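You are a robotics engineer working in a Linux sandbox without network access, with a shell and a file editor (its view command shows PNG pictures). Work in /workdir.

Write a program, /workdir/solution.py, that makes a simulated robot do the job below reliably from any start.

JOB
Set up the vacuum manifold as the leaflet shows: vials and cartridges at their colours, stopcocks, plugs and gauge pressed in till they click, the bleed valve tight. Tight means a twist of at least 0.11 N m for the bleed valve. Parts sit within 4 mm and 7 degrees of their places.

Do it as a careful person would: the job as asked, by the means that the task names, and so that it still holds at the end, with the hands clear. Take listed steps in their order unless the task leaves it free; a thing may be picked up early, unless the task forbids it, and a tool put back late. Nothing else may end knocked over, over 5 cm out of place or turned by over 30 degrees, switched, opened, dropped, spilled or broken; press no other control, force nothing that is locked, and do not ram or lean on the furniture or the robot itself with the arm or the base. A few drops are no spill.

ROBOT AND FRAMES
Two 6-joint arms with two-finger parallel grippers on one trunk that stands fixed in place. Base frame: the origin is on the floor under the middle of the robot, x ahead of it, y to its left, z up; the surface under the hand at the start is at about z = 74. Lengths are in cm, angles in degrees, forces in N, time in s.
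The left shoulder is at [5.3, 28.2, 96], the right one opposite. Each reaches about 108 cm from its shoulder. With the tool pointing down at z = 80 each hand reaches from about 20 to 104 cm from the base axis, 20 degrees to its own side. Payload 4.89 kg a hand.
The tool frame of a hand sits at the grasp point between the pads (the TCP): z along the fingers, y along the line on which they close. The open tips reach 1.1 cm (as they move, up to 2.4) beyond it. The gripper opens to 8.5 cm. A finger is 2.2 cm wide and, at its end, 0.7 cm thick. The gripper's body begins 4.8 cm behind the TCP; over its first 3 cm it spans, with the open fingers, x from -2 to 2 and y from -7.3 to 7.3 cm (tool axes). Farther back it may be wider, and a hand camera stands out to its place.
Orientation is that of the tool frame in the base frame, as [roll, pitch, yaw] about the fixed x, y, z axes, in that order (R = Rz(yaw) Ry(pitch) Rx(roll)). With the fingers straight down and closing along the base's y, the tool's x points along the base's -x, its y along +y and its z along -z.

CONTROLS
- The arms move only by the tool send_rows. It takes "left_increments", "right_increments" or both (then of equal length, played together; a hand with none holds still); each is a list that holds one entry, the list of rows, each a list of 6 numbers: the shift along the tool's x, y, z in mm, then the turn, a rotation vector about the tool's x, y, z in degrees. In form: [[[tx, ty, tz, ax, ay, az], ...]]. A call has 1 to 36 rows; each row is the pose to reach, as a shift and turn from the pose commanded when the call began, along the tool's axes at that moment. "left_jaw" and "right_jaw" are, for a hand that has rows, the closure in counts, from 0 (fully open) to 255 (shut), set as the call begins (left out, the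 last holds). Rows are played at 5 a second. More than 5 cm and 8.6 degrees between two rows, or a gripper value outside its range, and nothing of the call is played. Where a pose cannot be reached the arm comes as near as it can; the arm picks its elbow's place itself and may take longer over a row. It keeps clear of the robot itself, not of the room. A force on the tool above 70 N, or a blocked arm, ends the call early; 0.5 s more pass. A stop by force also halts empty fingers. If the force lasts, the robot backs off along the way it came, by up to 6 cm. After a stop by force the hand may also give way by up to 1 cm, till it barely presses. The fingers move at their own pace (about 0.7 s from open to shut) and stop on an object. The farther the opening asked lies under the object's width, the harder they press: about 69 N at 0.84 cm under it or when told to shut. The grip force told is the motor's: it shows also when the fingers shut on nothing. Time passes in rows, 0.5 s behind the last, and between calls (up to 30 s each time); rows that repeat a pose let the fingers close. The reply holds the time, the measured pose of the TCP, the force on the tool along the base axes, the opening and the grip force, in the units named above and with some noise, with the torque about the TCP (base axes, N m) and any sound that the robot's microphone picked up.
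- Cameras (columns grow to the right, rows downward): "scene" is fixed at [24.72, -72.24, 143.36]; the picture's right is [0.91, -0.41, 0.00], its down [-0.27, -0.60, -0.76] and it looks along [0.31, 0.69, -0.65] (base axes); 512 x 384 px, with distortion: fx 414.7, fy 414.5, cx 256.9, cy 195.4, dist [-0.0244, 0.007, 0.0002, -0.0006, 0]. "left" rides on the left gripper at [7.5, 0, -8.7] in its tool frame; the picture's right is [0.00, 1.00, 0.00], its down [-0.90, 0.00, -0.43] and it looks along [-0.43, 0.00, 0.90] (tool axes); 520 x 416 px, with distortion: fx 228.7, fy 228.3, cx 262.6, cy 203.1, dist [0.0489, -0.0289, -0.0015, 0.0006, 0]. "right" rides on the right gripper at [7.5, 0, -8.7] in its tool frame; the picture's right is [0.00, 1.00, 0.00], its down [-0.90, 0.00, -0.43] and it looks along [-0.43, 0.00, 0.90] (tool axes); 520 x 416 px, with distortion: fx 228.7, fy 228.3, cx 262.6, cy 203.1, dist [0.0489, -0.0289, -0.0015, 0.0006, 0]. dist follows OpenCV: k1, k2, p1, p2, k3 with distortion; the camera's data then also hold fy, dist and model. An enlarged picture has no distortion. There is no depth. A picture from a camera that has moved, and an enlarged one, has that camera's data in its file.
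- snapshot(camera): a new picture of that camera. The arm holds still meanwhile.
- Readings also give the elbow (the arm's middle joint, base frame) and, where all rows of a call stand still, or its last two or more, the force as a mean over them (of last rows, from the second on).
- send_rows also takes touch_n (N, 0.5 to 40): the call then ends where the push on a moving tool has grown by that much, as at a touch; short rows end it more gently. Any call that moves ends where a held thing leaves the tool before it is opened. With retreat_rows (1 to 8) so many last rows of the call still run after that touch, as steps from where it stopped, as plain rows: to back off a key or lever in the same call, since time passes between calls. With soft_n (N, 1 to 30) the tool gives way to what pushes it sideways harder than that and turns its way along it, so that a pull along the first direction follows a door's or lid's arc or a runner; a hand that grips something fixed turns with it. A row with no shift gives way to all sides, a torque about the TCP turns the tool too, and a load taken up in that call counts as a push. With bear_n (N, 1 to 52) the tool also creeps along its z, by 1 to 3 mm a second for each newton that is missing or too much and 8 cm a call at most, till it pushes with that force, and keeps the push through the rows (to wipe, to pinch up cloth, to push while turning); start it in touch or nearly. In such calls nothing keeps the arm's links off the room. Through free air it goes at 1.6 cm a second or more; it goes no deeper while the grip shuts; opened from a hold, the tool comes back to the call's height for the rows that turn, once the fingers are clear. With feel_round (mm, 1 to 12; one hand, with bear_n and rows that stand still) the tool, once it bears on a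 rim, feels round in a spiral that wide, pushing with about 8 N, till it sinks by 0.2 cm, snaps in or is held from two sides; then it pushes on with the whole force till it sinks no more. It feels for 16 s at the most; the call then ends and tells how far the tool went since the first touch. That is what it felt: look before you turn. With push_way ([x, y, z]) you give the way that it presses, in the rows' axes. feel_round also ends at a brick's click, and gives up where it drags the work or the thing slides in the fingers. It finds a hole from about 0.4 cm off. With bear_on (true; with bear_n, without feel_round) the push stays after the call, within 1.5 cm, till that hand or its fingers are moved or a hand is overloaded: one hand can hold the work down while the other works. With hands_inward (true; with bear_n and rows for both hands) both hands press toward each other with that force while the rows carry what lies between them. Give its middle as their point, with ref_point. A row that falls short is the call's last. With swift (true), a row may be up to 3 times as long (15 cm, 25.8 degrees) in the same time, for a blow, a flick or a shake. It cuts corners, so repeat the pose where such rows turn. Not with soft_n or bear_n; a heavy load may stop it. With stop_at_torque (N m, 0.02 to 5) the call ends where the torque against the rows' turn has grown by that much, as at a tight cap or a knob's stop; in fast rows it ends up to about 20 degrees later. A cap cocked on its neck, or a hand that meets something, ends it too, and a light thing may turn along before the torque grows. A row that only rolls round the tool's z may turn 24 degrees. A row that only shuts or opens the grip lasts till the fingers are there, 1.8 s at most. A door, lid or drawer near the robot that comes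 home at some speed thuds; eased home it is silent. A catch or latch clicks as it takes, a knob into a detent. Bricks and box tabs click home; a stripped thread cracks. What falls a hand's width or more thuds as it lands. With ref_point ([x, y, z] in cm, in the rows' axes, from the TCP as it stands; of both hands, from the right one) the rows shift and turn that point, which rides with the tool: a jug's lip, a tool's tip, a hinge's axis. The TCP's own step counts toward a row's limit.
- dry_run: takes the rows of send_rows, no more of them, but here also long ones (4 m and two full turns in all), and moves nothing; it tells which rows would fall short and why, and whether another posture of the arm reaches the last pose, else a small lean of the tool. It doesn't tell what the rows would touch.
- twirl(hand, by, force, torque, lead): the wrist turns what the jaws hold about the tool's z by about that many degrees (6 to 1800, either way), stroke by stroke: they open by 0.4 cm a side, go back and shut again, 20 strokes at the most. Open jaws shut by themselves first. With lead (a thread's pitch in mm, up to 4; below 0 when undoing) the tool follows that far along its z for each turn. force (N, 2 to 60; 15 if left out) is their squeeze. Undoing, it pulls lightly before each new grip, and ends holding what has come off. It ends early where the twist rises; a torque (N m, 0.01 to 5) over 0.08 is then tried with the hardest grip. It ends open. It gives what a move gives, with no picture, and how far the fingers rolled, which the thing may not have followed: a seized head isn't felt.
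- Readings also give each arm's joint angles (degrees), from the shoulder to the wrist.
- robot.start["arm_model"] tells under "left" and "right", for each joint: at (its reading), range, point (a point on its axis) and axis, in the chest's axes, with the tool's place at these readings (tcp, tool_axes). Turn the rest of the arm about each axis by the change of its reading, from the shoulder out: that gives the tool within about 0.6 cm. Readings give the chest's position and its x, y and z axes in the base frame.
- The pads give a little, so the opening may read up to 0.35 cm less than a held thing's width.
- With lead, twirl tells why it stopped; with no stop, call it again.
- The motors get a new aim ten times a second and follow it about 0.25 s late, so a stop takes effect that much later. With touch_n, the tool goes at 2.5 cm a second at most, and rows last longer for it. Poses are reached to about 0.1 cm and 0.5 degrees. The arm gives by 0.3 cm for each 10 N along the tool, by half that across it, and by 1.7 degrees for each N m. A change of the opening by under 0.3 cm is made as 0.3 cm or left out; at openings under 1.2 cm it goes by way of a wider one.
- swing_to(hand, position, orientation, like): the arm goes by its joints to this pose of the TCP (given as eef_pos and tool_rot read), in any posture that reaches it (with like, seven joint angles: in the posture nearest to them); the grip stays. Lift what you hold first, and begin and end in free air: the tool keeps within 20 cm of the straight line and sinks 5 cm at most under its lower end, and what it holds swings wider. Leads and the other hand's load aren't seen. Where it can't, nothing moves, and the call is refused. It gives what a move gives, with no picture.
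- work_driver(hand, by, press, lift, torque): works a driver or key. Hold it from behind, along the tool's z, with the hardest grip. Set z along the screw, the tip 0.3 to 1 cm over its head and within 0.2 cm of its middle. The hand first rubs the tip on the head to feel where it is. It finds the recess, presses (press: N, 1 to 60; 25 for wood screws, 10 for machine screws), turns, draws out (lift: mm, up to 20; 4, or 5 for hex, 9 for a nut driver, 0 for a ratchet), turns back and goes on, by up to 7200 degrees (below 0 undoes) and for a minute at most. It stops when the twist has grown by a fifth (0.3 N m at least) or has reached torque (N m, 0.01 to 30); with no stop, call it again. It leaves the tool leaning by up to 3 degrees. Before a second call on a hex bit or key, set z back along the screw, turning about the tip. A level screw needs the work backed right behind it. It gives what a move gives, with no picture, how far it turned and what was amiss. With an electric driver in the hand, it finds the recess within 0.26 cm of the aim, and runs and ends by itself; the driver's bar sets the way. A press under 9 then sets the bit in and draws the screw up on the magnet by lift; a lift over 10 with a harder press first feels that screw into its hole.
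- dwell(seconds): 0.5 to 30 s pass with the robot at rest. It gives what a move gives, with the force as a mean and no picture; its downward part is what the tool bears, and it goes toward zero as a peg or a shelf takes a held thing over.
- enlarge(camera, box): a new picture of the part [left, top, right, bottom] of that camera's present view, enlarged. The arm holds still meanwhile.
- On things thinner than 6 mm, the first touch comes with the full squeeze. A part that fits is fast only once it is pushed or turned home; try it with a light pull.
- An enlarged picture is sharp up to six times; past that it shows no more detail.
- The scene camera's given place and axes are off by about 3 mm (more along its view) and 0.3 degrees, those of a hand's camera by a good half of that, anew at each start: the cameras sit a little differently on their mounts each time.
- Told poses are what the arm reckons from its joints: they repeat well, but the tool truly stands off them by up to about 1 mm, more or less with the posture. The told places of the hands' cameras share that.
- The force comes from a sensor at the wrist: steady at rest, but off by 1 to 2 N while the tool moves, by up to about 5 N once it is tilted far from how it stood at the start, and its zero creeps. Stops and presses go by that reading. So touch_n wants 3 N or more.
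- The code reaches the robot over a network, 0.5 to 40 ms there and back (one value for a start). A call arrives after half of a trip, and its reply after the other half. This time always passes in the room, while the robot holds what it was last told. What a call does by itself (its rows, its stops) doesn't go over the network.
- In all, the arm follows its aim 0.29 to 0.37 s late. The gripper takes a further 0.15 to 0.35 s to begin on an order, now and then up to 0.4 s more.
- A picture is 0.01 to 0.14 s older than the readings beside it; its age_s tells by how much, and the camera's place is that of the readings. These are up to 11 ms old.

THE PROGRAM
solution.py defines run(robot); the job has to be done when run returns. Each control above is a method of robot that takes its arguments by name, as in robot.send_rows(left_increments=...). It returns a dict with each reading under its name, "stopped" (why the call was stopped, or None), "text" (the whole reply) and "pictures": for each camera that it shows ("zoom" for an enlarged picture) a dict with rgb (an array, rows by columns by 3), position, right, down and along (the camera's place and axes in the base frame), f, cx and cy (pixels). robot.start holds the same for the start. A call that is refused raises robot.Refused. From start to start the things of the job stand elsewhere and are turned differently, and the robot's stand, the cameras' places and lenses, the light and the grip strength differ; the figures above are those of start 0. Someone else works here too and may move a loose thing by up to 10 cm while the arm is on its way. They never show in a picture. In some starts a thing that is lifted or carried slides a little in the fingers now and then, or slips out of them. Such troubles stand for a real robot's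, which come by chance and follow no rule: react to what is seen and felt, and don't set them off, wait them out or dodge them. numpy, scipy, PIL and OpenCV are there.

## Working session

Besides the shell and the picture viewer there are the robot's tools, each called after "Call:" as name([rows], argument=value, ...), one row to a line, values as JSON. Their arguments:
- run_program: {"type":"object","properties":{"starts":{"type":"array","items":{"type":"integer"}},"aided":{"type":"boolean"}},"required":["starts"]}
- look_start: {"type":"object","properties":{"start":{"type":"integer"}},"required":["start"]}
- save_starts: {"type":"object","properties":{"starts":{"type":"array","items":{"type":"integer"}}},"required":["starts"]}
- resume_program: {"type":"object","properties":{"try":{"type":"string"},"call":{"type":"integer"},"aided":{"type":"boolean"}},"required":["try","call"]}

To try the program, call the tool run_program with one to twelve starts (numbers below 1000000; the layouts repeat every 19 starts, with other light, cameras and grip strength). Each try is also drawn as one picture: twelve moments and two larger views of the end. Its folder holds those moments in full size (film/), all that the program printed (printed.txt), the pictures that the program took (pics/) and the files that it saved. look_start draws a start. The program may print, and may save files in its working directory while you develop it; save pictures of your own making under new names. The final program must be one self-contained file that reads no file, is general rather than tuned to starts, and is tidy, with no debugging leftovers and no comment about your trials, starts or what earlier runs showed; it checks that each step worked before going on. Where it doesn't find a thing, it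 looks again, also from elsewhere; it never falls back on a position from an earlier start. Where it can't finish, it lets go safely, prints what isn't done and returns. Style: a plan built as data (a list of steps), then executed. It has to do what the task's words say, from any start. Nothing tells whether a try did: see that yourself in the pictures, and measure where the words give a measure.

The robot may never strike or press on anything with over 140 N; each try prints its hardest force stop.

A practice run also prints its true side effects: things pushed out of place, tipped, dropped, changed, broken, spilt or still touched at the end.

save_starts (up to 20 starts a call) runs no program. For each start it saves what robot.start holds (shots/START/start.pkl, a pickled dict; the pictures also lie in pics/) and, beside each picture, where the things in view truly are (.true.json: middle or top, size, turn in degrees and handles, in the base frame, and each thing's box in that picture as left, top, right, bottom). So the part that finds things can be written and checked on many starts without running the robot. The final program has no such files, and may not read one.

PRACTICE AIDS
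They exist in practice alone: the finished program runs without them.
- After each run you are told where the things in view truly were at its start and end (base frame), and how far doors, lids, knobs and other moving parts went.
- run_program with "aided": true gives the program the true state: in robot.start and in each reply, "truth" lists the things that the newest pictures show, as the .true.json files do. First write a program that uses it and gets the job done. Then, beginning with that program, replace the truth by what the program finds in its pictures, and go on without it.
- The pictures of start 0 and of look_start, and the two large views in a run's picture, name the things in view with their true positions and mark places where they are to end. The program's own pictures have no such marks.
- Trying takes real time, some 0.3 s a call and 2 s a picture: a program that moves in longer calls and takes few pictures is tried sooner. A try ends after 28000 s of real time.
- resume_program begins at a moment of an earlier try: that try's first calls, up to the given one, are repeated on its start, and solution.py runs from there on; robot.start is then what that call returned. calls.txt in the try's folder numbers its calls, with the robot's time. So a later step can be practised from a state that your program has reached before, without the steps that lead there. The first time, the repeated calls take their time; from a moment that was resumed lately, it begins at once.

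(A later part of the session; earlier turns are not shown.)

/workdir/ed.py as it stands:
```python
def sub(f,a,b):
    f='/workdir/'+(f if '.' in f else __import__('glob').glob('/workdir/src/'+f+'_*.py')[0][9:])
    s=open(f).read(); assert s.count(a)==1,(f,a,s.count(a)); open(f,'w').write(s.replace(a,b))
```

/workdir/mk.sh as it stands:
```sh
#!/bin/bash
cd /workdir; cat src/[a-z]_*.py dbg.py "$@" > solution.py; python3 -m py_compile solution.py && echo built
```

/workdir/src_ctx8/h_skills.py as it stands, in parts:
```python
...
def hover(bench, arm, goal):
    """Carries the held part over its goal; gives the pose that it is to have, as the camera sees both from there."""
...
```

View /workdir/v/m.png

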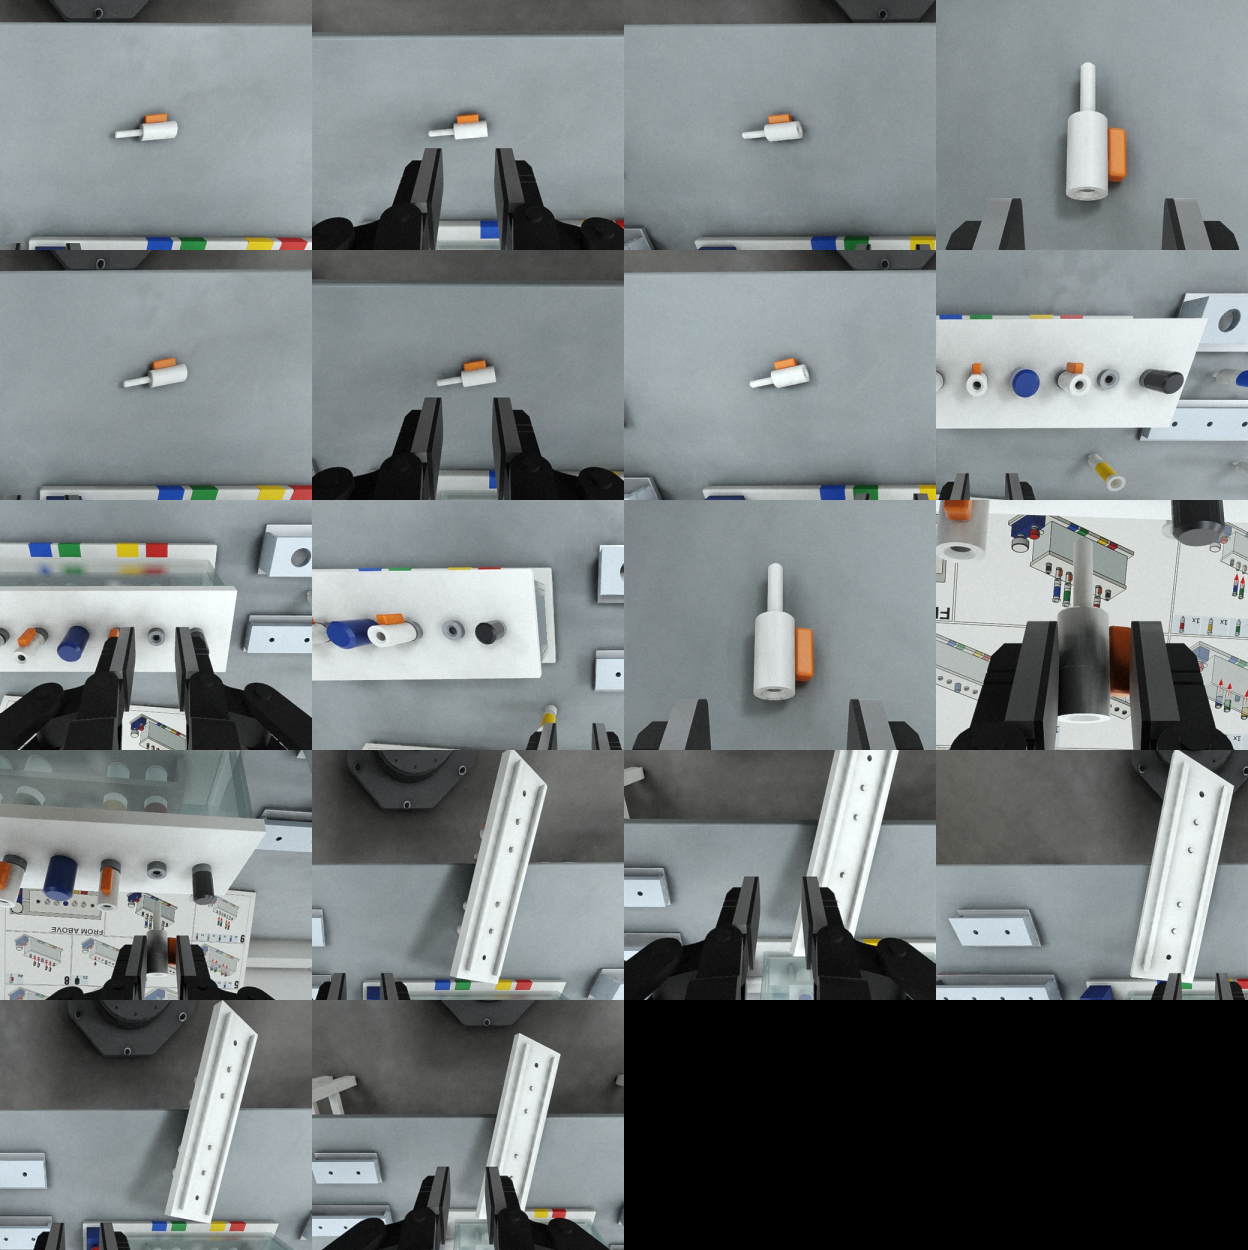

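```bash
cd /workdir && grep -n "held_gap\|clicked" src/* dbg.py | cut -c1-170; cat src/e_bench.py; cat dbg.py | head -120
```

```text
src/d_arm.py:120:        self.clicked, self.tried, self.tare = False, [], np.zeros(3)
src/d_arm.py:123:        self.held = self.held_gap = self.dropped = None
src/d_arm.py:145:        self.clicked |= any(sound in str(reply.get("heard")) for sound in ("snap", "click"))
src/d_arm.py:159:            if self.held and abs(self.gap - self.held_gap) > 0.25:
src/d_arm.py:160:                self.held_gap = self.gap
src/h_skills.py:92:    arm.held, arm.held_gap = part.at(held.moved(Y * (pick.grasp.pose.inverse().p - held.p))), arm.gap
src/h_skills.py:128:    arm.tare, arm.clicked = arm.force, False
src/h_skills.py:144:        if arm.clicked or arm.load[2] > most - 1 or arm.pose.p[2] < lowest or not arm.lean(min(max(arm.load[2], 0) + 9, most + 3)):
src/h_skills.py:195:    """Presses the held part into its port; tells whether it clicked."""
src/h_skills.py:199:        if arm.clicked or proud(arm, pose) < height - 0.12:
src/h_skills.py:202:            if not (arm.clicked or is_caught(arm)):
src/h_skills.py:204:            return arm.clicked
src/h_skills.py:208:    """Presses on a part that stands in its port with the shut fingertips; tells whether it clicked."""
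src/h_skills.py:213:    arm.tare, arm.clicked = arm.force, False
src/h_skills.py:219:    return arm.clicked


# --------------------------------------------------- what is on the table

RACKS = ("vial rack", "cartridge rack", "stopcock rack", "plug rack", "gauge rack")
PARTS = {"valve": 1, "stopcock": 4, "plug": 2, **{f"{c} {kind}": 1 for kind in ("vial", "cartridge") for c in COLOURS},
         "gauge": 1, "lid": 1, "carrier": 1}


# Where a camera stands from what it looks at, ahead and outward, and how the hand is turned there.
STANDPOINTS = ((-2, 9, 0), (-11, 0, 0), (-2, -9, 0), (-12, 10, 0), (12, -6, 150), (12, 6, -150),
               (-12, -10, 0), (5, 0, 0), (-19, 4, 0), (-19, -6, 0))


def hidden_share(part, eye, others):
    points = part.pose(part.shape.hull)
    return np.mean(np.any([other.hides(points, eye, -0.05) for other in others], axis=0))


def slack_of(thing):
    if abs(thing.axis[2]) < 0.999 and thing.name != "leaflet":
        return FREE
    return (1.0, 1.0, 0.15, 0.5, 0.5, 20) if thing.shape.reach > 5 else UPRIGHT


def read_strip(tank, views):
    """Where each colour is on the strip, as a place along the tank."""
    points = tank.pose([[-4.6, y, PLATE_TOP] for y in SLOTS])
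    votes = {colour: np.zeros(4) for colour in COLOURS}
    for view, colour in itertools.product(views, COLOURS):
        at = view.project(points)
        votes[colour] += sample(view.map(colour), at) * view.shows(at) * ~tank.hides(points, view.eye, -0.04)
    order = max(itertools.permutations(COLOURS), key=lambda order: sum(votes[c][k] for k, c in enumerate(order)))
    return dict(zip(order, SLOTS))


class Bench:
    """The arms, and where things are: the fixed and the placed ones, and the parts that are still loose."""

    def __init__(self, robot):
        self.robot = robot
        self.arms = {side: Arm(robot, side) for side in ("right", "left")}
        self.fixed, self.loose, self.wanted = [], [], dict(PARTS)
        self.placed, self.last_seen, self.holes = {}, {}, []
        self.strip = self.taken_from = None
        self.area = np.zeros((0, 2), np.float32)
        self.detours = []

    def things(self, *but):
        return [thing for thing in self.fixed + self.loose if thing not in but]

    def named(self, name):
        return [thing for thing in self.fixed if thing.name == name]

    def margin(self, place):
        """How far a place lies inside the area where things have stood."""
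        return cv2.pointPolygonTest(self.area, tuple(place[:2]), True)

    def missing(self):
        counts = {name: count - sum(t.name == name for t in self.loose) for name, count in self.wanted.items()}
        return {name: count for name, count in counts.items() if count > 0}

    def settle(self, part, label):
        """Notes that a part is at its place."""
        if part.name in LARGE and part.pose.R[:, 0] @ self.named("tank")[0].pose.R[:, 0] < 0:
            part.pose = part.pose @ Pose(turn(Z, 180))
        self.wanted[part.name] -= 1
        self.placed[label] = part
        self.loose.remove(part)
        self.fixed.append(part)

    def doubt(self, label):
        """Counts a placed part as loose again, so that it is looked at anew."""
        if part := self.placed.pop(label, None):
            self.wanted[part.name] += 1
            part.looked_at_by = None
            self.fixed.remove(part)
            self.loose.append(part)

    def arms_for(self, point):
        """The arms, the handier one for this place first."""
        return sorted(self.arms.values(), key=lambda arm: -arm.sign * (point[1] + 10 * arm.sign * (not arm.parked)))

    def park(self, arm):
        if not arm.parked:
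            arm.travel(arm.parking, self.things(), pace=4.8)

    def use(self, arm):
        """Gives an arm the table to itself."""
        for other in self.arms.values():
            if other is not arm:
                self.park(other)
        return arm

    def sweep(self, arm, height, offset=0):
        """Views from above of an arm's half of the table."""
        views = []
        for row, y in enumerate((48, 28, 8)):
            for x in (42, 56, 70, 83)[::-1 if row % 2 else 1]:
                pose = Pose(DOWN, (x + offset, (y + offset) * arm.sign, TABLE + height))
                if arm.chain.solve(pose) is not None and arm.room(pose, self.things(), arm.gap) > 2:
                    arm.travel(pose, self.things(), pace=4.8)
                    views.append(arm.look())
        return views

    def survey(self):
        """The first look at everything."""
        self.fixed, self.loose, views = [], [], []
        for arm in self.arms.values():
            self.use(arm).travel(Pose(DOWN, (56, 40 * arm.sign, 104)), ())
            arm.calibrate()
            raw = self.sweep(arm, 30.5)
            grey = np.median(np.vstack([view.raw[::8, ::8].reshape(-1, 3) for view in raw]), axis=0)
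            arm.balance = grey.mean() / grey
            views += [view.balanced(arm.balance) for view in raw]
        for offset in (7, -6):
            self.fixed += find_large(["tank"], views)
            if self.fixed:
                break
            views = [view for arm in self.arms.values() for view in self.sweep(self.use(arm), 31, offset)]
        if not self.fixed:
            raise Trouble("the tank isn't seen")
        self.strip = read_strip(self.fixed[0], views)
        self.fixed += find_leaflet(self.fixed[0], views)
        self.search(views, LARGE)
        self.fixed += find_large(RACKS, views, self.things())
        self.search(views, PARTS)
        return True

    def search(self, views, names):
        """Looks in the views for those of the named parts that are missing."""
        wanted = {name: count for name, count in self.missing().items() if name in names}
        for name in [name for name in LARGE if wanted.pop(name, 0)]:
            found = find_large([name], views, self.things())
            if all(thing.match < 0.7 for thing in found):
                found += choose(find_fallen(name, views, self.things()), {name: 1}, (), 0.35)
            self.loose += sorted(found, key=lambda thing: thing.score)[-1:]
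        if wanted:
            self.loose += find_small(wanted, views, self.things(), self.holes)
        outlines = [thing.pose(thing.shape.hull)[:, :2] for thing in self.things()]
        self.area = cv2.convexHull(np.float32(np.vstack([self.area, *outlines])))[:, 0]

    def views_of(self, arm, point, half, count=3, part=None):
        """Close views of a place from several sides, enlarged to show so many cm round it; least hidden for a part there."""
        things, poses = self.things(), []
        for x, y, yaw in STANDPOINTS:
            R = turn(Z, yaw * arm.sign) @ DOWN
            for height in (14, 20, 27):
                z = max(TABLE + height, point[2] + height - 4, point[2] + 1.5 * half - 7)
                pose = Pose(R, (point[0] + x, point[1] + y * arm.sign, z) - R[:, 0] * MOUNT.p[0])
                if arm.reach(pose, things) is not None and arm.room(pose, things, arm.gap) > 2.5:
                    poses.append(pose)
                    break
        if part and part.axis[2] < 0.9:
            hidden = [hidden_share(part, pose(MOUNT.p), self.things(part)) for pose in poses]
            poses = [poses[k] for k in np.argsort(np.maximum(hidden, min(hidden, default=0) + 0.15), kind="stable")]
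        views = []
        for pose in poses[:count]:
            arm.travel(pose, things)
            views.append(arm.look_at(point, half))
        return views

    def refit(self, arm, things, views):
        """Fits those of the things anew that the views show well; gives the ones that aren't there any more."""
        gone = []
        for thing in things:
            showing = [view for view in views if view.shows(view.project(thing.middle), 25) or thing.shape.reach > 5]
            if len(showing) >= 2:
                others = self.things(thing)
                again = fit(thing, showing, others, slack_of(thing))
                if thing.kind == "rack" and again.match < 0.7 and again.seen > 3 * thing.shape.reach:
                    moved = find_large([thing.name], showing, [other for other in others if other.shape.reach > 5])
                    again = max([again, *(rate(rack, showing, others) for rack in moved)], key=lambda rack: rack.score)
                if again.match > 0.4:
                    thing.pose, thing.match, thing.looked_at_by = again.pose, again.match, arm
                elif again.seen > 3 * thing.shape.reach and not thing.fast:
                    gone.append(thing)
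        return gone

    def measure(self, arm, base, point):
        """Measures with an arm's own camera where a base is, and the others of its kind."""
        views = self.views_of(arm, point, 11)
        self.refit(arm, [thing for thing in self.fixed if thing.kind == base.kind], views)

    def study(self, part):
        """Takes a close look at a loose part and at those around it."""
        arm = self.use(self.arms_for(part.middle)[0])
        views = self.views_of(arm, part.middle, max(10, part.shape.reach), part=part)
        self.refit(arm, [rack for rack in self.fixed if rack.kind == "rack" and rack.distance(part.middle[None])[0] < 5], views)
        near = [thing for thing in self.loose if thing is part or thing.shape.reach < 5 and thing.distance(part.middle[None])[0] < 9]
        part.looked_at_by = arm
        gone = self.refit(arm, near, views)
        if part not in gone and part.match < 0.75 and part.name not in LARGE:
            for rival in find_small({part.name: 1}, views, self.things(part), self.holes):
                if overlap(rival, part) and rival.match > part.match + 0.03:
                    part.pose, part.match = rival.pose, rival.match
        part.pose = part.pose.moved(Z * max(TABLE - part.bottom, 0))
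        for thing in gone:
            self.loose.remove(thing)
            self.last_seen[thing.name] = thing.middle
        self.search(views, [thing.name for thing in gone])

    def look_round(self):
        """Looks for the parts that have gone, round where they were last seen."""
        while self.last_seen:
            name, place = self.last_seen.popitem()
            if name in self.missing():
                arm = self.use(self.arms_for(place)[0])
                self.search(self.views_of(arm, np.r_[place[:2], TABLE + 3], 19, 6), [name])

    def look_everywhere(self, name):
        """Looks all over the table, and then round each thing that can hide it, till a part of this name is known."""
        for (height, offset), arm in itertools.product(((30, 6), (24, -5)), self.arms_for(self.fixed[0].middle)):
            if not any(thing.name == name for thing in self.loose):
                self.search(self.sweep(self.use(arm), height, offset), [name])
        for cover in sorted((t for t in self.fixed if t.kind in ("rack", "tank")), key=lambda t: t.name != rack_of(name)):
            if not any(thing.name == name for thing in self.loose):
                arm = self.use(self.arms_for(cover.middle)[0])
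                views = self.views_of(arm, cover.middle, cover.shape.reach + 2, 6)
                self.refit(arm, [cover], views)
                self.search(views, [name])

    def find(self, name):
        """The loose parts of a name, after a close look at each."""
        for _ in range(9):
            self.look_round()
            self.look_everywhere(name)
            parts = [thing for thing in self.loose if thing.name == name]
            unsure = [part for part in parts if not part.looked_at_by]
            if not unsure:
                break
            self.study(unsure[0])
        if unsure or not parts:
            raise Trouble(f"no {name} is found")
        return parts


# ---- dev only
np.set_printoptions(precision=2,suppress=True,linewidth=200)
import pickle,os,re,time
_print=print
def print(*a,**k):
    k.pop('flush',None)
    with open('log.txt','a') as f: _print(*a,file=f,**k)
    if isinstance(a[0],str) and a[0].startswith(('Not done','The manifold')): _print(*a,'recoveries',_nr[0],flush=True)
BENCH=[]; _bi=Bench.__init__
def _init(self,robot): BENCH.append(self); _bi(self,robot)
Bench.__init__=_init
_n=[0]; VERB=[True]; TRUTH=[]
def _crop(view,things,size=360):
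    s=size/view.size[0]; im=cv2.resize(view.raw[:,:,::-1],None,fx=s,fy=s,interpolation=cv2.INTER_AREA); im=(255*(im/255.)**.8).astype(np.uint8)
    for t,c in zip(things,((0,255,255),(255,0,255))):
        for a in view.outline(t)[1]: cv2.circle(im,tuple(np.round(((a+.5)*s-.5)*16).astype(int)),12,c,-1,cv2.LINE_AA,4)
    return im
def note(tag,arm,view,a,b):
    _n[0]+=1; d=arm.pose.R.T@(b.pose.p-a.pose.p); r=arm.pose.R.T@Rotation.from_matrix(b.pose.R@a.pose.R.T).as_rotvec(degrees=True)
    tr=[t for t in TRUTH if np.linalg.norm(b.middle-t['centre'])<1.5 and b.kind in t['name']]
    print(f' [{_n[0]}] {tag} {b.name} m{b.match:.2f} tip shift',d,'turn',r.round(1),('err %s tilt %.0f/%s'%(b.middle-tr[0]['centre'],angle(b.axis,Z),tr[0]['tilt'])+(' yaw %.0f/%.0f'%(heading(b.pose.R[:,0]),wrap(tr[0].get('yaw')-90)) if b.kind=='stopcock' else '')) if tr else '')
    pk=lambda t:(t.name,t.pose.R,t.pose.p)
    with open('notes.pkl','ab') as f: pickle.dump(dict(n=_n[0],tag=tag,pic={k:view.picture[k] for k in('f','cx','cy','position')},cam=(view.camera.R,view.camera.p),bal=view.balance,tool=(arm.pose.R,arm.pose.p),gap=arm.gap,a=pk(a),b=pk(b),truth=list(TRUTH),things=[pk(t) for t in BENCH[0].things()]),f)
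    im=_crop(view,[a,b]); cv2.putText(im,f'{_n[0]} {tag}',(4,16),0,.55,(0,255,0),1); cv2.imwrite(f'n{_n[0]:03d}.png',im)
_STD=tuple(f'{s}_{k}' for s in('left','right') for k in('eef_pos','tool_rot','ft_force','wrist_torque','finger_gap','grasp_force','joint angles','elbow','mean force'))+('clock','chest','left joints','right joints')
_read=Arm.read
def read(self,reply):
    _read(self,reply)
    extra=[l.replace("the force on the tool changed by as much as was asked; the commanded pose now lies on the row's line, as far along as the tool got",'TOUCH') for l in reply['text'].split('\n') if l.strip() and not l.startswith(_STD+('stops so far',))]
    if extra or VERB[0]==2: print('   t%.0f'%reply['clock'],self.side[0],self.pose.p,'F',self.force.round(1),'gap %.2f/%.0fN'%(self.gap,reply[self.side+'_grasp_force']),'|',' / '.join(extra)[:300])
    return reply
Arm.read=read
def picture(self,box):
    r=self.robot.enlarge(camera=self.side,box=[int(v) for v in box]); TRUTH[:]=r.get('truth') or []
    return r['pictures']['zoom']
Arm.picture=picture
def state(arm,tag=''):
    print('   ',tag,('tip %s'%(arm.pose@arm.held.pose).p) if arm.held else 'tcp %s'%arm.pose.p,'L',arm.load.round(1),'gap %.2f/%.0f'%(arm.gap,arm.squeeze))
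def show(bench):
    for t in bench.things(): print('  ',t.name,t.middle,'tilt %.0f m%.2f'%(angle(t.axis,Z),t.match))

def describe(p):
    t=p.part.pose@p.grasp.pose; g=p.goal.pose@p.grasp.pose
    print('  >',p.arm.side,p.part.name,p.part.middle,'tilt %.0f ->'%angle(p.part.axis,Z),'SEAT' if p.goal.final else 'REST %s'%p.goal.pose.p,'c%.1f slant %.0f handtilt %.0f>%.0f ex%d'%(p.cost,angle(p.grasp.pose.R[:,2],-Z),angle(t.R[:,2],-Z),angle(g.R[:,2],-Z),len(p.exit)),flush=True)

def START():
    m=re.search(r'start(\d+)',os.getcwd()); return int(m.group(1)) if m else -1
_plan=build_plan; SUB={}
def build_plan(strip):
    print(os.getcwd(),strip); show(BENCH[0])
    return [s for s in _plan(strip) if s.part.split()[-1] in SUB.get(START(),(s.part.split()[-1],))]
_rec=recover; _nr=[0]
def recover(bench):
    _nr[0]+=1; print('!! RECOVER',_nr[0],flush=True)
    if _nr[0]>(30 if START() in DROPS else 12): raise SystemExit
    _rec(bench)
_pm=plan_move
def plan_move(*a):
    t=time.process_time(); p=_pm(*a); t=time.process_time()-t
    if t>5: print('   plan %.0fs'%t)
    return p

DROPS={}; DIST={}; _dropped=set(); _rng=np.random.default_rng(START()+1000); _take=take; _travel=Arm.travel; _armed=[None]
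def take(bench,pick):
    _take(bench,pick); key=(pick.part.name,bench.wanted[pick.part.name]); p=DROPS.get(START(),0)
    if isinstance(p,dict): p=p.get(pick.part.kind,p.get('*',0))
    _armed[0]=_rng.uniform(*DIST.get(START(),(2,18))) if key not in _dropped and _rng.random()<p else None
    _dropped.add(key)
def travel(self,goal,things,**o):
    d,_armed[0]=_armed[0],None
    if d is None or not self.held: return _travel(self,goal,things,**o)
    poses=[self.pose]
    for pose in self.route(goal,things):
        a,b=poses[-1].apart(pose); n=max(1,int(np.ceil(max(a/3.5,b/7)))); poses+=[poses[-1].toward(pose,(k+1)/n) for k in range(n)]
    way=np.cumsum([a.apart(b)[0] for a,b in zip(poses,poses[1:])]); k=min(int(np.searchsorted(way,d)),max(len(poses)-5,1)); k=max(k,1)
    self.send(poses[1:k+1]); print('  DROP',self.held.name,self.part.middle)
    self.send(poses[k+1:k+4] or [self.pose]*3,min(self.gap+1.2,OPEN)); self.send([self.pose]*2)
Arm.travel=travel
_persist=persist
def persist(bench,action,*a):
    if START() not in DROPS or not a: return _persist(bench,action,*a)
    if not bench.named(a[0].base): return True
    troubles=0; last=None
    for _ in range(16):
        try:
            if action(bench,*a): return True
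        except (Trouble,bench.robot.Refused) as t:
            print(f'  {t}'); troubles+=1
            if str(t).startswith(('no ','there is no')):
                with open(f'fail{_nr[0]}.pkl','wb') as f: pickle.dump(dict(things=[(x.name,x.pose.R,x.pose.p) for x in bench.things()],loose=[x in bench.loose for x in bench.things()],step=a[0].label,npic=_np[0],mount={s:(r.mount.R,r.mount.p,r.balance) for s,r in bench.arms.items()}),f)
                troubles+=2
            recover(bench)
            if troubles>=6: break
    print('  FAILED',a[0].label); return True
_np=[0]; _pic=Arm.picture
def picture(self,box): _np[0]+=1; return _pic(self,box)
Arm.picture=picture
```

```bash
cd /workdir && cat > e.py <<'E'
from ed import sub
sub('d','if self.held and abs(self.gap - self.held_gap) > 0.25:','if self.held and self.held_gap and abs(self.gap - self.held_gap) > 0.25:')
sub('h','''    """Presses the held part into its port; tells whether it clicked."""
    pose = hover(bench, arm, goal)
''','''    """Presses the held part into its port, even if it turns in the fingers meanwhile; tells whether it clicked."""
    pose = hover(bench, arm, goal)
    arm.held_gap = None
''')
E
python3 e.py && ./mk.sh && cat rep.sh
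```

```text
built
#!/bin/bash
# short report of a run
for d in runs/$1_start*; do echo "== $d"; grep -E "^  > |DROP|FAILED|RECOVER|^  [a-z]|^Not done|^The mani|table |plan [0-9]{3}|passed its limit|^Step|touch " $d/log.txt | python3 -c "
import sys,re
out=[];cur=''
steps=[]
for l in sys.stdin:
    l=l.rstrip()
    if l.startswith('Step'): steps.append([l[6:]]); continue
    if not steps: steps.append(['survey'])
    if l.startswith('  > '):
        m=re.search(r'tilt (\d+) -> (SEAT|REST).*c([\d.]+) slant (\d+)',l); steps[-1].append('%s%s/t%s/c%s/s%s'%(l[4],m[2][0],m[1],m[3],m[4]))
    elif 'table ' in l and 'tcp' in l: steps[-1].append('tb'+l.split()[1])
    elif l.strip().startswith('touch'): steps[-1].append('.')
    elif 'RECOVER' in l: pass
    elif 'passed its' in l: steps[-1].append('<FORCE>')
    else: steps[-1].append('<'+l.strip()[:70]+'>')
print(' | '.join(' '.join(s) for s in steps if len(s)>3 or any('<' in x or '/s0' not in x and '/s' in x for x in s[1:])))
"; done
```

Call:
run_program(starts=[100,106,107,108,109,110,111,112], aided=true)

```text
start 100: the program ran to its end; ended at 2102 s after 1008 calls; force stops 0; side effects: none; picture: runs/025_start100/film.png
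truly, at the start (base frame, cm): vial carrier middle [45.7, 40.3, 78.3], turned -103.0 degrees; manifold lid middle [46.6, -6.8, 76.2], turned -101.0 degrees; red-banded vial middle [55.8, 27.8, 78.2], turned -90.0 degrees; red-banded cartridge middle [73.2, 35.6, 77.7], turned -22.0 degrees; yellow-banded vial middle [55.8, 36.6, 78.2], turned -90.0 degrees; yellow-banded cartridge middle [72.1, 14.6, 77.7], turned 14.0 degrees; green-banded vial middle [55.8, 23.4, 78.2], turned -90.0 degrees; green-banded cartridge middle [78.0, 42.9, 77.7], turned -151.0 degrees; blue-banded vial middle [55.8, 32.2, 78.2], turned -90.0 degrees; blue-banded cartridge middle [61.1, 27.5, 77.7], turned -177.0 degrees; luer stopcock middle [55.8, -17.9, 74.6], turned 59.0 degrees; luer stopcock middle [52.4, -31.9, 74.6], turned 175.0 degrees; luer stopcock middle [61.6, -34.1, 74.6], turned -9.0 degrees; luer stopcock middle [53.6, -36.3, 74.9], turned 125.0 degrees; blanking plug middle [50.5, -26.8, 74.7], turned -32.0 degrees; blanking plug middle [46.3, -34.3, 74.7], turned 160.0 degrees
truly, at the end (base frame, cm): vial carrier middle [60.2, 2.4, 79.3], turned -90.0 degrees; manifold lid middle [60.2, 2.6, 85.4], turned -90.0 degrees; red-banded vial middle [60.2, 8.8, 79.2], turned -45.0 degrees; red-banded cartridge middle [60.2, 8.9, 91.0], turned -82.0 degrees; yellow-banded vial middle [60.1, 5.6, 79.2], turned -149.0 degrees; yellow-banded cartridge middle [60.2, 5.8, 90.9], turned 29.0 degrees; green-banded vial middle [60.1, -0.8, 79.2], turned -14.0 degrees; green-banded cartridge middle [60.2, -0.6, 90.9], turned 135.0 degrees; blue-banded vial middle [60.1, -4.0, 79.2], turned -120.0 degrees; blue-banded cartridge middle [60.2, -3.8, 90.9], turned -177.0 degrees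; luer stopcock middle [59.9, -3.8, 85.9], turned -90.0 degrees; luer stopcock middle [59.9, 9.0, 85.9], turned -89.0 degrees; luer stopcock middle [59.9, 5.8, 85.9], turned -90.0 degrees; luer stopcock middle [59.9, -0.6, 85.9], turned -91.0 degrees; blanking plug middle [60.2, 12.2, 86.0], turned -159.0 degrees; blanking plug middle [60.2, -7.0, 86.0], turned -72.0 degrees
The manifold is set up. recoveries 3

start 106: the program ran to its end; ended at 838 s after 346 calls; force stops 0; side effects: none; picture: runs/025_start106/film.png
truly, at the start (base frame, cm): vial carrier middle [48.3, 25.9, 78.3], turned 91.0 degrees; manifold lid middle [52.8, -1.7, 76.2], turned -88.0 degrees; red-banded vial middle [57.7, 27.0, 78.2], turned -104.0 degrees; red-banded cartridge middle [70.0, 31.3, 78.5], turned -95.0 degrees; yellow-banded vial middle [59.8, 35.5, 78.2], turned -104.0 degrees; yellow-banded cartridge middle [77.2, 0.8, 77.7], turned 93.0 degrees; green-banded vial middle [56.6, 22.7, 78.2], turned -104.0 degrees; green-banded cartridge middle [77.0, 35.7, 77.7], turned 41.0 degrees; blue-banded vial middle [58.8, 31.2, 78.2], turned -104.0 degrees; blue-banded cartridge middle [70.6, 15.0, 77.7], turned -27.0 degrees; luer stopcock middle [61.5, -29.4, 77.2], turned -90.0 degrees; luer stopcock middle [61.5, -33.8, 77.2], turned -90.0 degrees; luer stopcock middle [53.9, -41.7, 74.6], turned 174.0 degrees; luer stopcock middle [71.8, -53.9, 74.6], turned -18.0 degrees; blanking plug middle [52.6, -20.6, 74.7], turned 36.0 degrees; blanking plug middle [46.9, -39.7, 74.7], turned -179.0 degrees
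truly, at the end (base frame, cm): vial carrier middle [65.2, -2.6, 79.3], turned 90.0 degrees; manifold lid middle [52.8, -1.7, 76.2], turned -88.0 degrees; red-banded vial middle [57.7, 27.0, 78.2], turned -104.0 degrees; red-banded cartridge middle [70.0, 31.3, 78.5], turned -95.0 degrees; yellow-banded vial middle [59.8, 35.5, 78.2], turned -104.0 degrees; yellow-banded cartridge middle [77.2, 0.8, 77.7], turned 93.0 degrees; green-banded vial middle [49.7, 12.7, 74.9], turned -83.0 degrees; green-banded cartridge middle [77.0, 35.7, 77.7], turned 41.0 degrees; blue-banded vial middle [65.2, -8.9, 79.2], turned -119.0 degrees; blue-banded cartridge middle [70.6, 15.0, 77.7], turned -27.0 degrees; luer stopcock middle [61.5, -29.4, 77.2], turned -90.0 degrees; luer stopcock middle [61.5, -33.8, 77.2], turned -90.0 degrees; luer stopcock middle [53.9, -41.7, 74.6], turned 174.0 degrees; luer stopcock middle [71.8, -53.9, 74.6], turned -18.0 degrees; blanking plug middle [52.6, -20.6, 74.7], turned 36.0 degrees; blanking plug middle [46.9, -39.7, 74.7], turned -179.0 degrees
Not done: green vial, yellow vial, red vial, lid, right plug, left plug, stopcock at blue, stopcock at green, stopcock at yellow, stopcock at red, blue cartridge, green cartridge, yellow cartridge, red cartridge recoveries 7

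start 107: the program ran to its end; ended at 4240 s after 2160 calls; force stops 0; side effects: se column green on the floor; se column blue on the floor; picture: runs/025_start107/film.png
truly, at the start (base frame, cm): vial carrier middle [56.5, 40.3, 78.3], turned 87.0 degrees; manifold lid middle [55.8, -10.0, 76.2], turned -89.0 degrees; red-banded vial middle [67.0, 26.0, 78.2], turned -82.0 degrees; red-banded cartridge middle [90.5, 27.4, 77.7], turned -102.0 degrees; yellow-banded vial middle [65.8, 34.7, 78.2], turned -82.0 degrees; yellow-banded cartridge middle [69.3, 17.1, 74.9], turned -80.0 degrees; green-banded vial middle [67.7, 21.7, 78.2], turned -82.0 degrees; green-banded cartridge middle [86.2, 39.8, 77.7], turned 67.0 degrees; blue-banded vial middle [66.4, 30.4, 78.2], turned -82.0 degrees; blue-banded cartridge middle [86.7, 11.2, 77.7], turned -136.0 degrees; luer stopcock middle [68.0, -22.6, 74.9], turned -104.0 degrees; luer stopcock middle [61.5, -31.5, 74.6], turned 35.0 degrees; luer stopcock middle [62.1, -41.8, 74.6], turned -135.0 degrees; luer stopcock middle [71.1, -49.8, 74.6], turned 46.0 degrees; blanking plug middle [57.9, -25.7, 74.7], turned 153.0 degrees; blanking plug middle [54.6, -36.7, 76.4], turned -91.0 degrees
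truly, at the end (base frame, cm): vial carrier middle [70.1, -2.6, 79.3], turned 90.0 degrees; manifold lid middle [70.2, -2.5, 85.4], turned -90.0 degrees; red-banded vial middle [70.1, 3.8, 79.2], turned -37.0 degrees; red-banded cartridge middle [70.3, 3.9, 91.0], turned -164.0 degrees; yellow-banded vial middle [70.1, 0.5, 79.2], turned -126.0 degrees; yellow-banded cartridge middle [56.4, 4.1, 74.9], turned 95.0 degrees; green-banded vial middle [70.1, -5.8, 79.2], turned -7.0 degrees; green-banded cartridge middle [60.4, 21.8, 0.9], turned -166.0 degrees; blue-banded vial middle [70.0, -9.1, 79.2], turned -56.0 degrees; blue-banded cartridge middle [25.8, -15.3, 0.9], turned -72.0 degrees; luer stopcock middle [69.9, 0.7, 85.9], turned -88.0 degrees; luer stopcock middle [69.9, -8.9, 85.9], turned -92.0 degrees; luer stopcock middle [69.9, -5.7, 85.9], turned -89.0 degrees; blanking plug middle [70.3, 7.1, 86.1], turned 171.0 degrees; blanking plug middle [70.2, -12.1, 86.1], turned -76.0 degrees; vacuum gauge middle [73.1, -19.2, 79.8], turned -17.0 degrees
Not done: blue cartridge recoveries 8

start 108: the program ran to its end; ended at 1863 s after 872 calls; force stops 0; side effects: none; picture: runs/025_start108/film.png
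truly, at the start (base frame, cm): vial carrier middle [45.6, 36.8, 78.3], turned -90.0 degrees; manifold lid middle [47.9, 7.8, 76.2], turned 84.0 degrees; red-banded vial middle [57.0, 37.7, 78.2], turned -85.0 degrees; red-banded cartridge middle [79.2, 37.1, 77.7], turned 109.0 degrees; yellow-banded vial middle [56.2, 46.5, 78.2], turned -85.0 degrees; yellow-banded cartridge middle [74.9, 10.8, 77.7], turned 162.0 degrees; green-banded vial middle [57.4, 33.3, 78.2], turned -85.0 degrees; green-banded cartridge middle [84.6, 36.9, 77.7], turned 176.0 degrees; blue-banded vial middle [56.6, 42.1, 78.2], turned -85.0 degrees; blue-banded cartridge middle [65.9, 35.2, 78.5], turned -90.0 degrees; luer stopcock middle [63.2, -17.6, 74.6], turned -87.0 degrees; luer stopcock middle [54.1, -23.0, 75.1], turned -138.0 degrees; luer stopcock middle [56.5, -28.2, 77.2], turned -90.0 degrees; luer stopcock middle [46.1, -34.9, 74.6], turned -91.0 degrees; blanking plug middle [50.4, -10.0, 74.7], turned -87.0 degrees; blanking plug middle [44.7, -30.4, 74.7], turned -144.0 degrees
truly, at the end (base frame, cm): vial carrier middle [60.2, 7.4, 79.3], turned -90.0 degrees; manifold lid middle [60.3, 7.5, 85.4], turned 90.0 degrees; red-banded vial middle [60.1, 13.8, 79.2], turned -145.0 degrees; red-banded cartridge middle [60.3, 13.8, 90.9], turned 49.0 degrees; yellow-banded vial middle [60.2, 10.6, 79.2], turned -145.0 degrees; yellow-banded cartridge middle [60.3, 10.7, 91.0], turned 177.0 degrees; green-banded vial middle [60.1, 4.2, 79.2], turned -99.0 degrees; green-banded cartridge middle [60.3, 4.2, 90.9], turned 117.0 degrees; blue-banded vial middle [60.4, 1.0, 79.2], turned -129.0 degrees; blue-banded cartridge middle [60.3, 1.1, 90.9], turned -89.0 degrees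; luer stopcock middle [60.0, 4.3, 85.9], turned -88.0 degrees; luer stopcock middle [60.0, 13.9, 85.9], turned -92.0 degrees; luer stopcock middle [60.1, 1.1, 85.9], turned -89.0 degrees; luer stopcock middle [60.0, 10.7, 86.0], turned -89.0 degrees; blanking plug middle [60.4, -2.1, 86.0], turned -42.0 degrees; blanking plug middle [60.2, 17.1, 86.0], turned -36.0 degrees
The manifold is set up. recoveries 1

start 109: the program ran to its end; ended at 1776 s after 815 calls; force stops 0; side effects: none; picture: runs/025_start109/film.png
truly, at the start (base frame, cm): vial carrier middle [39.0, 36.1, 78.3], turned -89.0 degrees; manifold lid middle [41.8, 7.4, 76.2], turned 69.0 degrees; red-banded vial middle [48.8, 34.2, 78.2], turned -93.0 degrees; red-banded cartridge middle [65.8, 37.0, 74.9], turned 101.0 degrees; yellow-banded vial middle [49.4, 43.0, 78.2], turned -93.0 degrees; yellow-banded cartridge middle [67.2, 28.6, 74.9], turned 99.0 degrees; green-banded vial middle [48.6, 29.8, 78.2], turned -93.0 degrees; green-banded cartridge middle [56.1, 50.1, 77.7], turned 31.0 degrees; blue-banded vial middle [49.1, 38.6, 78.2], turned -93.0 degrees; blue-banded cartridge middle [70.8, 33.2, 77.7], turned 103.0 degrees; luer stopcock middle [58.4, -16.3, 74.6], turned -8.0 degrees; luer stopcock middle [56.1, -24.6, 74.6], turned -2.0 degrees; luer stopcock middle [46.6, -28.7, 74.6], turned 102.0 degrees; luer stopcock middle [35.9, -36.9, 74.6], turned 56.0 degrees; blanking plug middle [42.9, -13.9, 74.7], turned 64.0 degrees; blanking plug middle [38.6, -25.0, 76.4], turned -88.0 degrees
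truly, at the end (base frame, cm): vial carrier middle [55.3, 7.4, 79.3], turned -90.0 degrees; manifold lid middle [55.3, 7.5, 85.4], turned 90.0 degrees; red-banded vial middle [55.2, 13.9, 79.2], turned -63.0 degrees; red-banded cartridge middle [55.3, 13.9, 91.0], turned 56.0 degrees; yellow-banded vial middle [55.2, 10.5, 79.2], turned -153.0 degrees; yellow-banded cartridge middle [55.3, 10.7, 91.0], turned 78.0 degrees; green-banded vial middle [55.2, 4.2, 79.2], turned 147.0 degrees; green-banded cartridge middle [55.3, 4.3, 91.0], turned -74.0 degrees; blue-banded vial middle [55.2, 1.1, 79.2], turned -124.0 degrees; blue-banded cartridge middle [55.3, 1.1, 90.9], turned 103.0 degrees; luer stopcock middle [55.0, 13.9, 85.9], turned -91.0 degrees; luer stopcock middle [55.0, 4.3, 85.9], turned -88.0 degrees; luer stopcock middle [55.0, 10.7, 85.9], turned -90.0 degrees; luer stopcock middle [55.0, 1.1, 85.9], turned -92.0 degrees; blanking plug middle [55.4, 17.1, 86.0], turned -60.0 degrees; vacuum gauge middle [58.0, -9.2, 79.8], turned -64.0 degrees
The manifold is set up. recoveries 0

start 110: the program ran to its end; ended at 1822 s after 894 calls; force stops 0; side effects: none; picture: runs/025_start110/film.png
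truly, at the start (base frame, cm): vial carrier middle [39.6, 18.7, 78.3], turned -84.0 degrees; manifold lid middle [40.8, -8.9, 76.2], turned -83.0 degrees; red-banded vial middle [49.1, 17.6, 78.2], turned -97.0 degrees; red-banded cartridge middle [69.8, 19.9, 77.7], turned -48.0 degrees; yellow-banded vial middle [50.3, 26.3, 78.2], turned -97.0 degrees; yellow-banded cartridge middle [63.8, 3.6, 77.7], turned -102.0 degrees; green-banded vial middle [48.6, 13.2, 78.2], turned -97.0 degrees; green-banded cartridge middle [65.4, 28.5, 77.7], turned -98.0 degrees; blue-banded vial middle [49.7, 22.0, 78.2], turned -97.0 degrees; blue-banded cartridge middle [59.2, 19.4, 78.5], turned -87.0 degrees; luer stopcock middle [54.1, -29.2, 74.6], turned 45.0 degrees; luer stopcock middle [51.5, -38.8, 77.2], turned -90.0 degrees; luer stopcock middle [56.1, -43.3, 74.6], turned 146.0 degrees; luer stopcock middle [42.0, -56.0, 74.6], turned -86.0 degrees; blanking plug middle [44.3, -27.7, 74.7], turned 176.0 degrees; blanking plug middle [37.3, -28.4, 74.7], turned 29.0 degrees
truly, at the end (base frame, cm): vial carrier middle [55.3, -7.5, 79.3], turned -90.0 degrees; manifold lid middle [55.3, -7.4, 85.4], turned -90.0 degrees; red-banded vial middle [55.3, -1.1, 79.2], turned -37.0 degrees; red-banded cartridge middle [55.3, -1.1, 90.9], turned -107.0 degrees; yellow-banded vial middle [55.2, -4.3, 79.2], turned -142.0 degrees; yellow-banded cartridge middle [55.3, -4.2, 91.0], turned -87.0 degrees; green-banded vial middle [55.2, -10.8, 79.2], turned -98.0 degrees; green-banded cartridge middle [55.3, -10.7, 91.0], turned -159.0 degrees; blue-banded vial middle [55.3, -14.0, 79.2], turned -52.0 degrees; blue-banded cartridge middle [55.3, -13.8, 90.9], turned -77.0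 degrees; luer stopcock middle [55.0, -1.0, 85.9], turned -89.0 degrees; luer stopcock middle [55.0, -13.8, 85.9], turned -90.0 degrees; luer stopcock middle [55.0, -10.6, 85.9], turned -90.0 degrees; luer stopcock middle [55.0, -4.2, 85.9], turned -90.0 degrees; blanking plug middle [55.3, 2.2, 86.1], turned 139.0 degrees; blanking plug middle [55.3, -17.0, 86.1], turned -31.0 degrees
The manifold is set up. recoveries 1

start 111: the program ran to its end; ended at 586 s after 251 calls; force stops 0; side effects: none; picture: runs/025_start111/film.png
truly, at the start (base frame, cm): vial carrier middle [38.5, 28.8, 78.3], turned -95.0 degrees; manifold lid middle [42.7, -1.7, 76.3], turned -67.0 degrees; red-banded vial middle [48.6, 21.6, 78.2], turned -90.0 degrees; red-banded cartridge middle [56.2, 26.0, 77.7], turned 33.0 degrees; yellow-banded vial middle [48.6, 30.4, 78.2], turned -90.0 degrees; yellow-banded cartridge middle [63.7, 12.4, 77.7], turned 77.0 degrees; green-banded vial middle [48.6, 17.2, 78.2], turned -90.0 degrees; green-banded cartridge middle [63.1, 45.6, 77.7], turned -30.0 degrees; blue-banded vial middle [48.6, 26.0, 78.2], turned -90.0 degrees; blue-banded cartridge middle [75.2, 16.3, 77.7], turned 128.0 degrees; luer stopcock middle [49.1, -18.2, 74.6], turned 180.0 degrees; luer stopcock middle [46.2, -24.4, 74.6], turned 104.0 degrees; luer stopcock middle [55.4, -37.8, 74.6], turned 132.0 degrees; luer stopcock middle [42.7, -41.8, 74.6], turned 53.0 degrees; blanking plug middle [38.6, -21.6, 74.7], turned 91.0 degrees; blanking plug middle [35.5, -36.1, 74.7], turned -79.0 degrees
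truly, at the end (base frame, cm): vial carrier middle [39.2, 34.0, 78.3], turned -95.0 degrees; manifold lid middle [42.7, -1.7, 76.3], turned -67.0 degrees; red-banded vial middle [48.6, 21.6, 78.2], turned -90.0 degrees; red-banded cartridge middle [56.2, 26.0, 77.7], turned 33.0 degrees; yellow-banded vial middle [48.6, 30.4, 78.2], turned -90.0 degrees; yellow-banded cartridge middle [63.7, 12.4, 77.7], turned 77.0 degrees; green-banded vial middle [48.6, 17.2, 78.2], turned -90.0 degrees; green-banded cartridge middle [63.1, 45.6, 77.7], turned -30.0 degrees; blue-banded vial middle [48.6, 26.0, 78.2], turned -90.0 degrees; blue-banded cartridge middle [75.2, 16.3, 77.7], turned 128.0 degrees; luer stopcock middle [49.1, -18.2, 74.6], turned 180.0 degrees; luer stopcock middle [46.2, -24.4, 74.6], turned 104.0 degrees; luer stopcock middle [55.4, -37.8, 74.6], turned 132.0 degrees; luer stopcock middle [42.7, -41.8, 74.6], turned 53.0 degrees; blanking plug middle [38.6, -21.6, 74.7], turned 91.0 degrees; blanking plug middle [35.5, -36.1, 74.7], turned -79.0 degrees
Not done: carrier, blue vial, green vial, yellow vial, red vial, lid, right plug, left plug, stopcock at blue, stopcock at green, stopcock at yellow, stopcock at red, blue cartridge, green cartridge, yellow cartridge, red cartridge recoveries 6

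start 112: the program ran to its end; ended at 1688 s after 861 calls; force stops 0; side effects: none; picture: runs/025_start112/film.png
truly, at the start (base frame, cm): vial carrier middle [48.3, 41.6, 78.3], turned 94.0 degrees; manifold lid middle [52.7, 6.1, 76.2], turned 98.0 degrees; red-banded vial middle [59.6, 32.6, 78.2], turned -89.0 degrees; red-banded cartridge middle [78.6, 28.3, 77.7], turned -170.0 degrees; yellow-banded vial middle [59.5, 41.4, 78.2], turned -89.0 degrees; yellow-banded cartridge middle [66.6, 25.7, 77.7], turned -144.0 degrees; green-banded vial middle [59.7, 28.2, 78.2], turned -89.0 degrees; green-banded cartridge middle [68.5, 55.0, 77.7], turned 113.0 degrees; blue-banded vial middle [59.5, 37.0, 78.2], turned -89.0 degrees; blue-banded cartridge middle [66.9, 36.7, 77.7], turned 169.0 degrees; luer stopcock middle [56.5, -19.8, 74.6], turned -78.0 degrees; luer stopcock middle [57.6, -24.8, 74.6], turned -174.0 degrees; luer stopcock middle [64.1, -27.4, 77.2], turned -96.0 degrees; luer stopcock middle [54.4, -37.3, 74.6], turned 24.0 degrees; blanking plug middle [53.4, -10.9, 74.7], turned 160.0 degrees; blanking plug middle [49.9, -24.5, 76.4], turned -92.0 degrees
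truly, at the end (base frame, cm): vial carrier middle [65.1, 7.4, 79.3], turned 90.0 degrees; manifold lid middle [65.4, 7.4, 85.4], turned 90.0 degrees; red-banded vial middle [65.1, 13.8, 79.2], turned -44.0 degrees; red-banded cartridge middle [65.3, 13.8, 91.0], turned 116.0 degrees; yellow-banded vial middle [65.2, 10.5, 79.2], turned -150.0 degrees; yellow-banded cartridge middle [65.3, 10.6, 90.9], turned -83.0 degrees; green-banded vial middle [65.1, 4.1, 79.2], turned -14.0 degrees; green-banded cartridge middle [65.4, 4.2, 91.0], turned 23.0 degrees; blue-banded vial middle [65.1, 1.0, 79.2], turned -119.0 degrees; blue-banded cartridge middle [65.4, 1.0, 90.9], turned 155.0 degrees; luer stopcock middle [65.0, 10.6, 85.9], turned -90.0 degrees; luer stopcock middle [65.0, 13.8, 86.0], turned -89.0 degrees; luer stopcock middle [65.1, 1.0, 85.9], turned -91.0 degrees; luer stopcock middle [65.1, 4.2, 85.9], turned -90.0 degrees; blanking plug middle [65.3, 17.0, 86.0], turned -85.0 degrees; blanking plug middle [65.4, -2.2, 86.0], turned -92.0 degrees
The manifold is set up. recoveries 1
```

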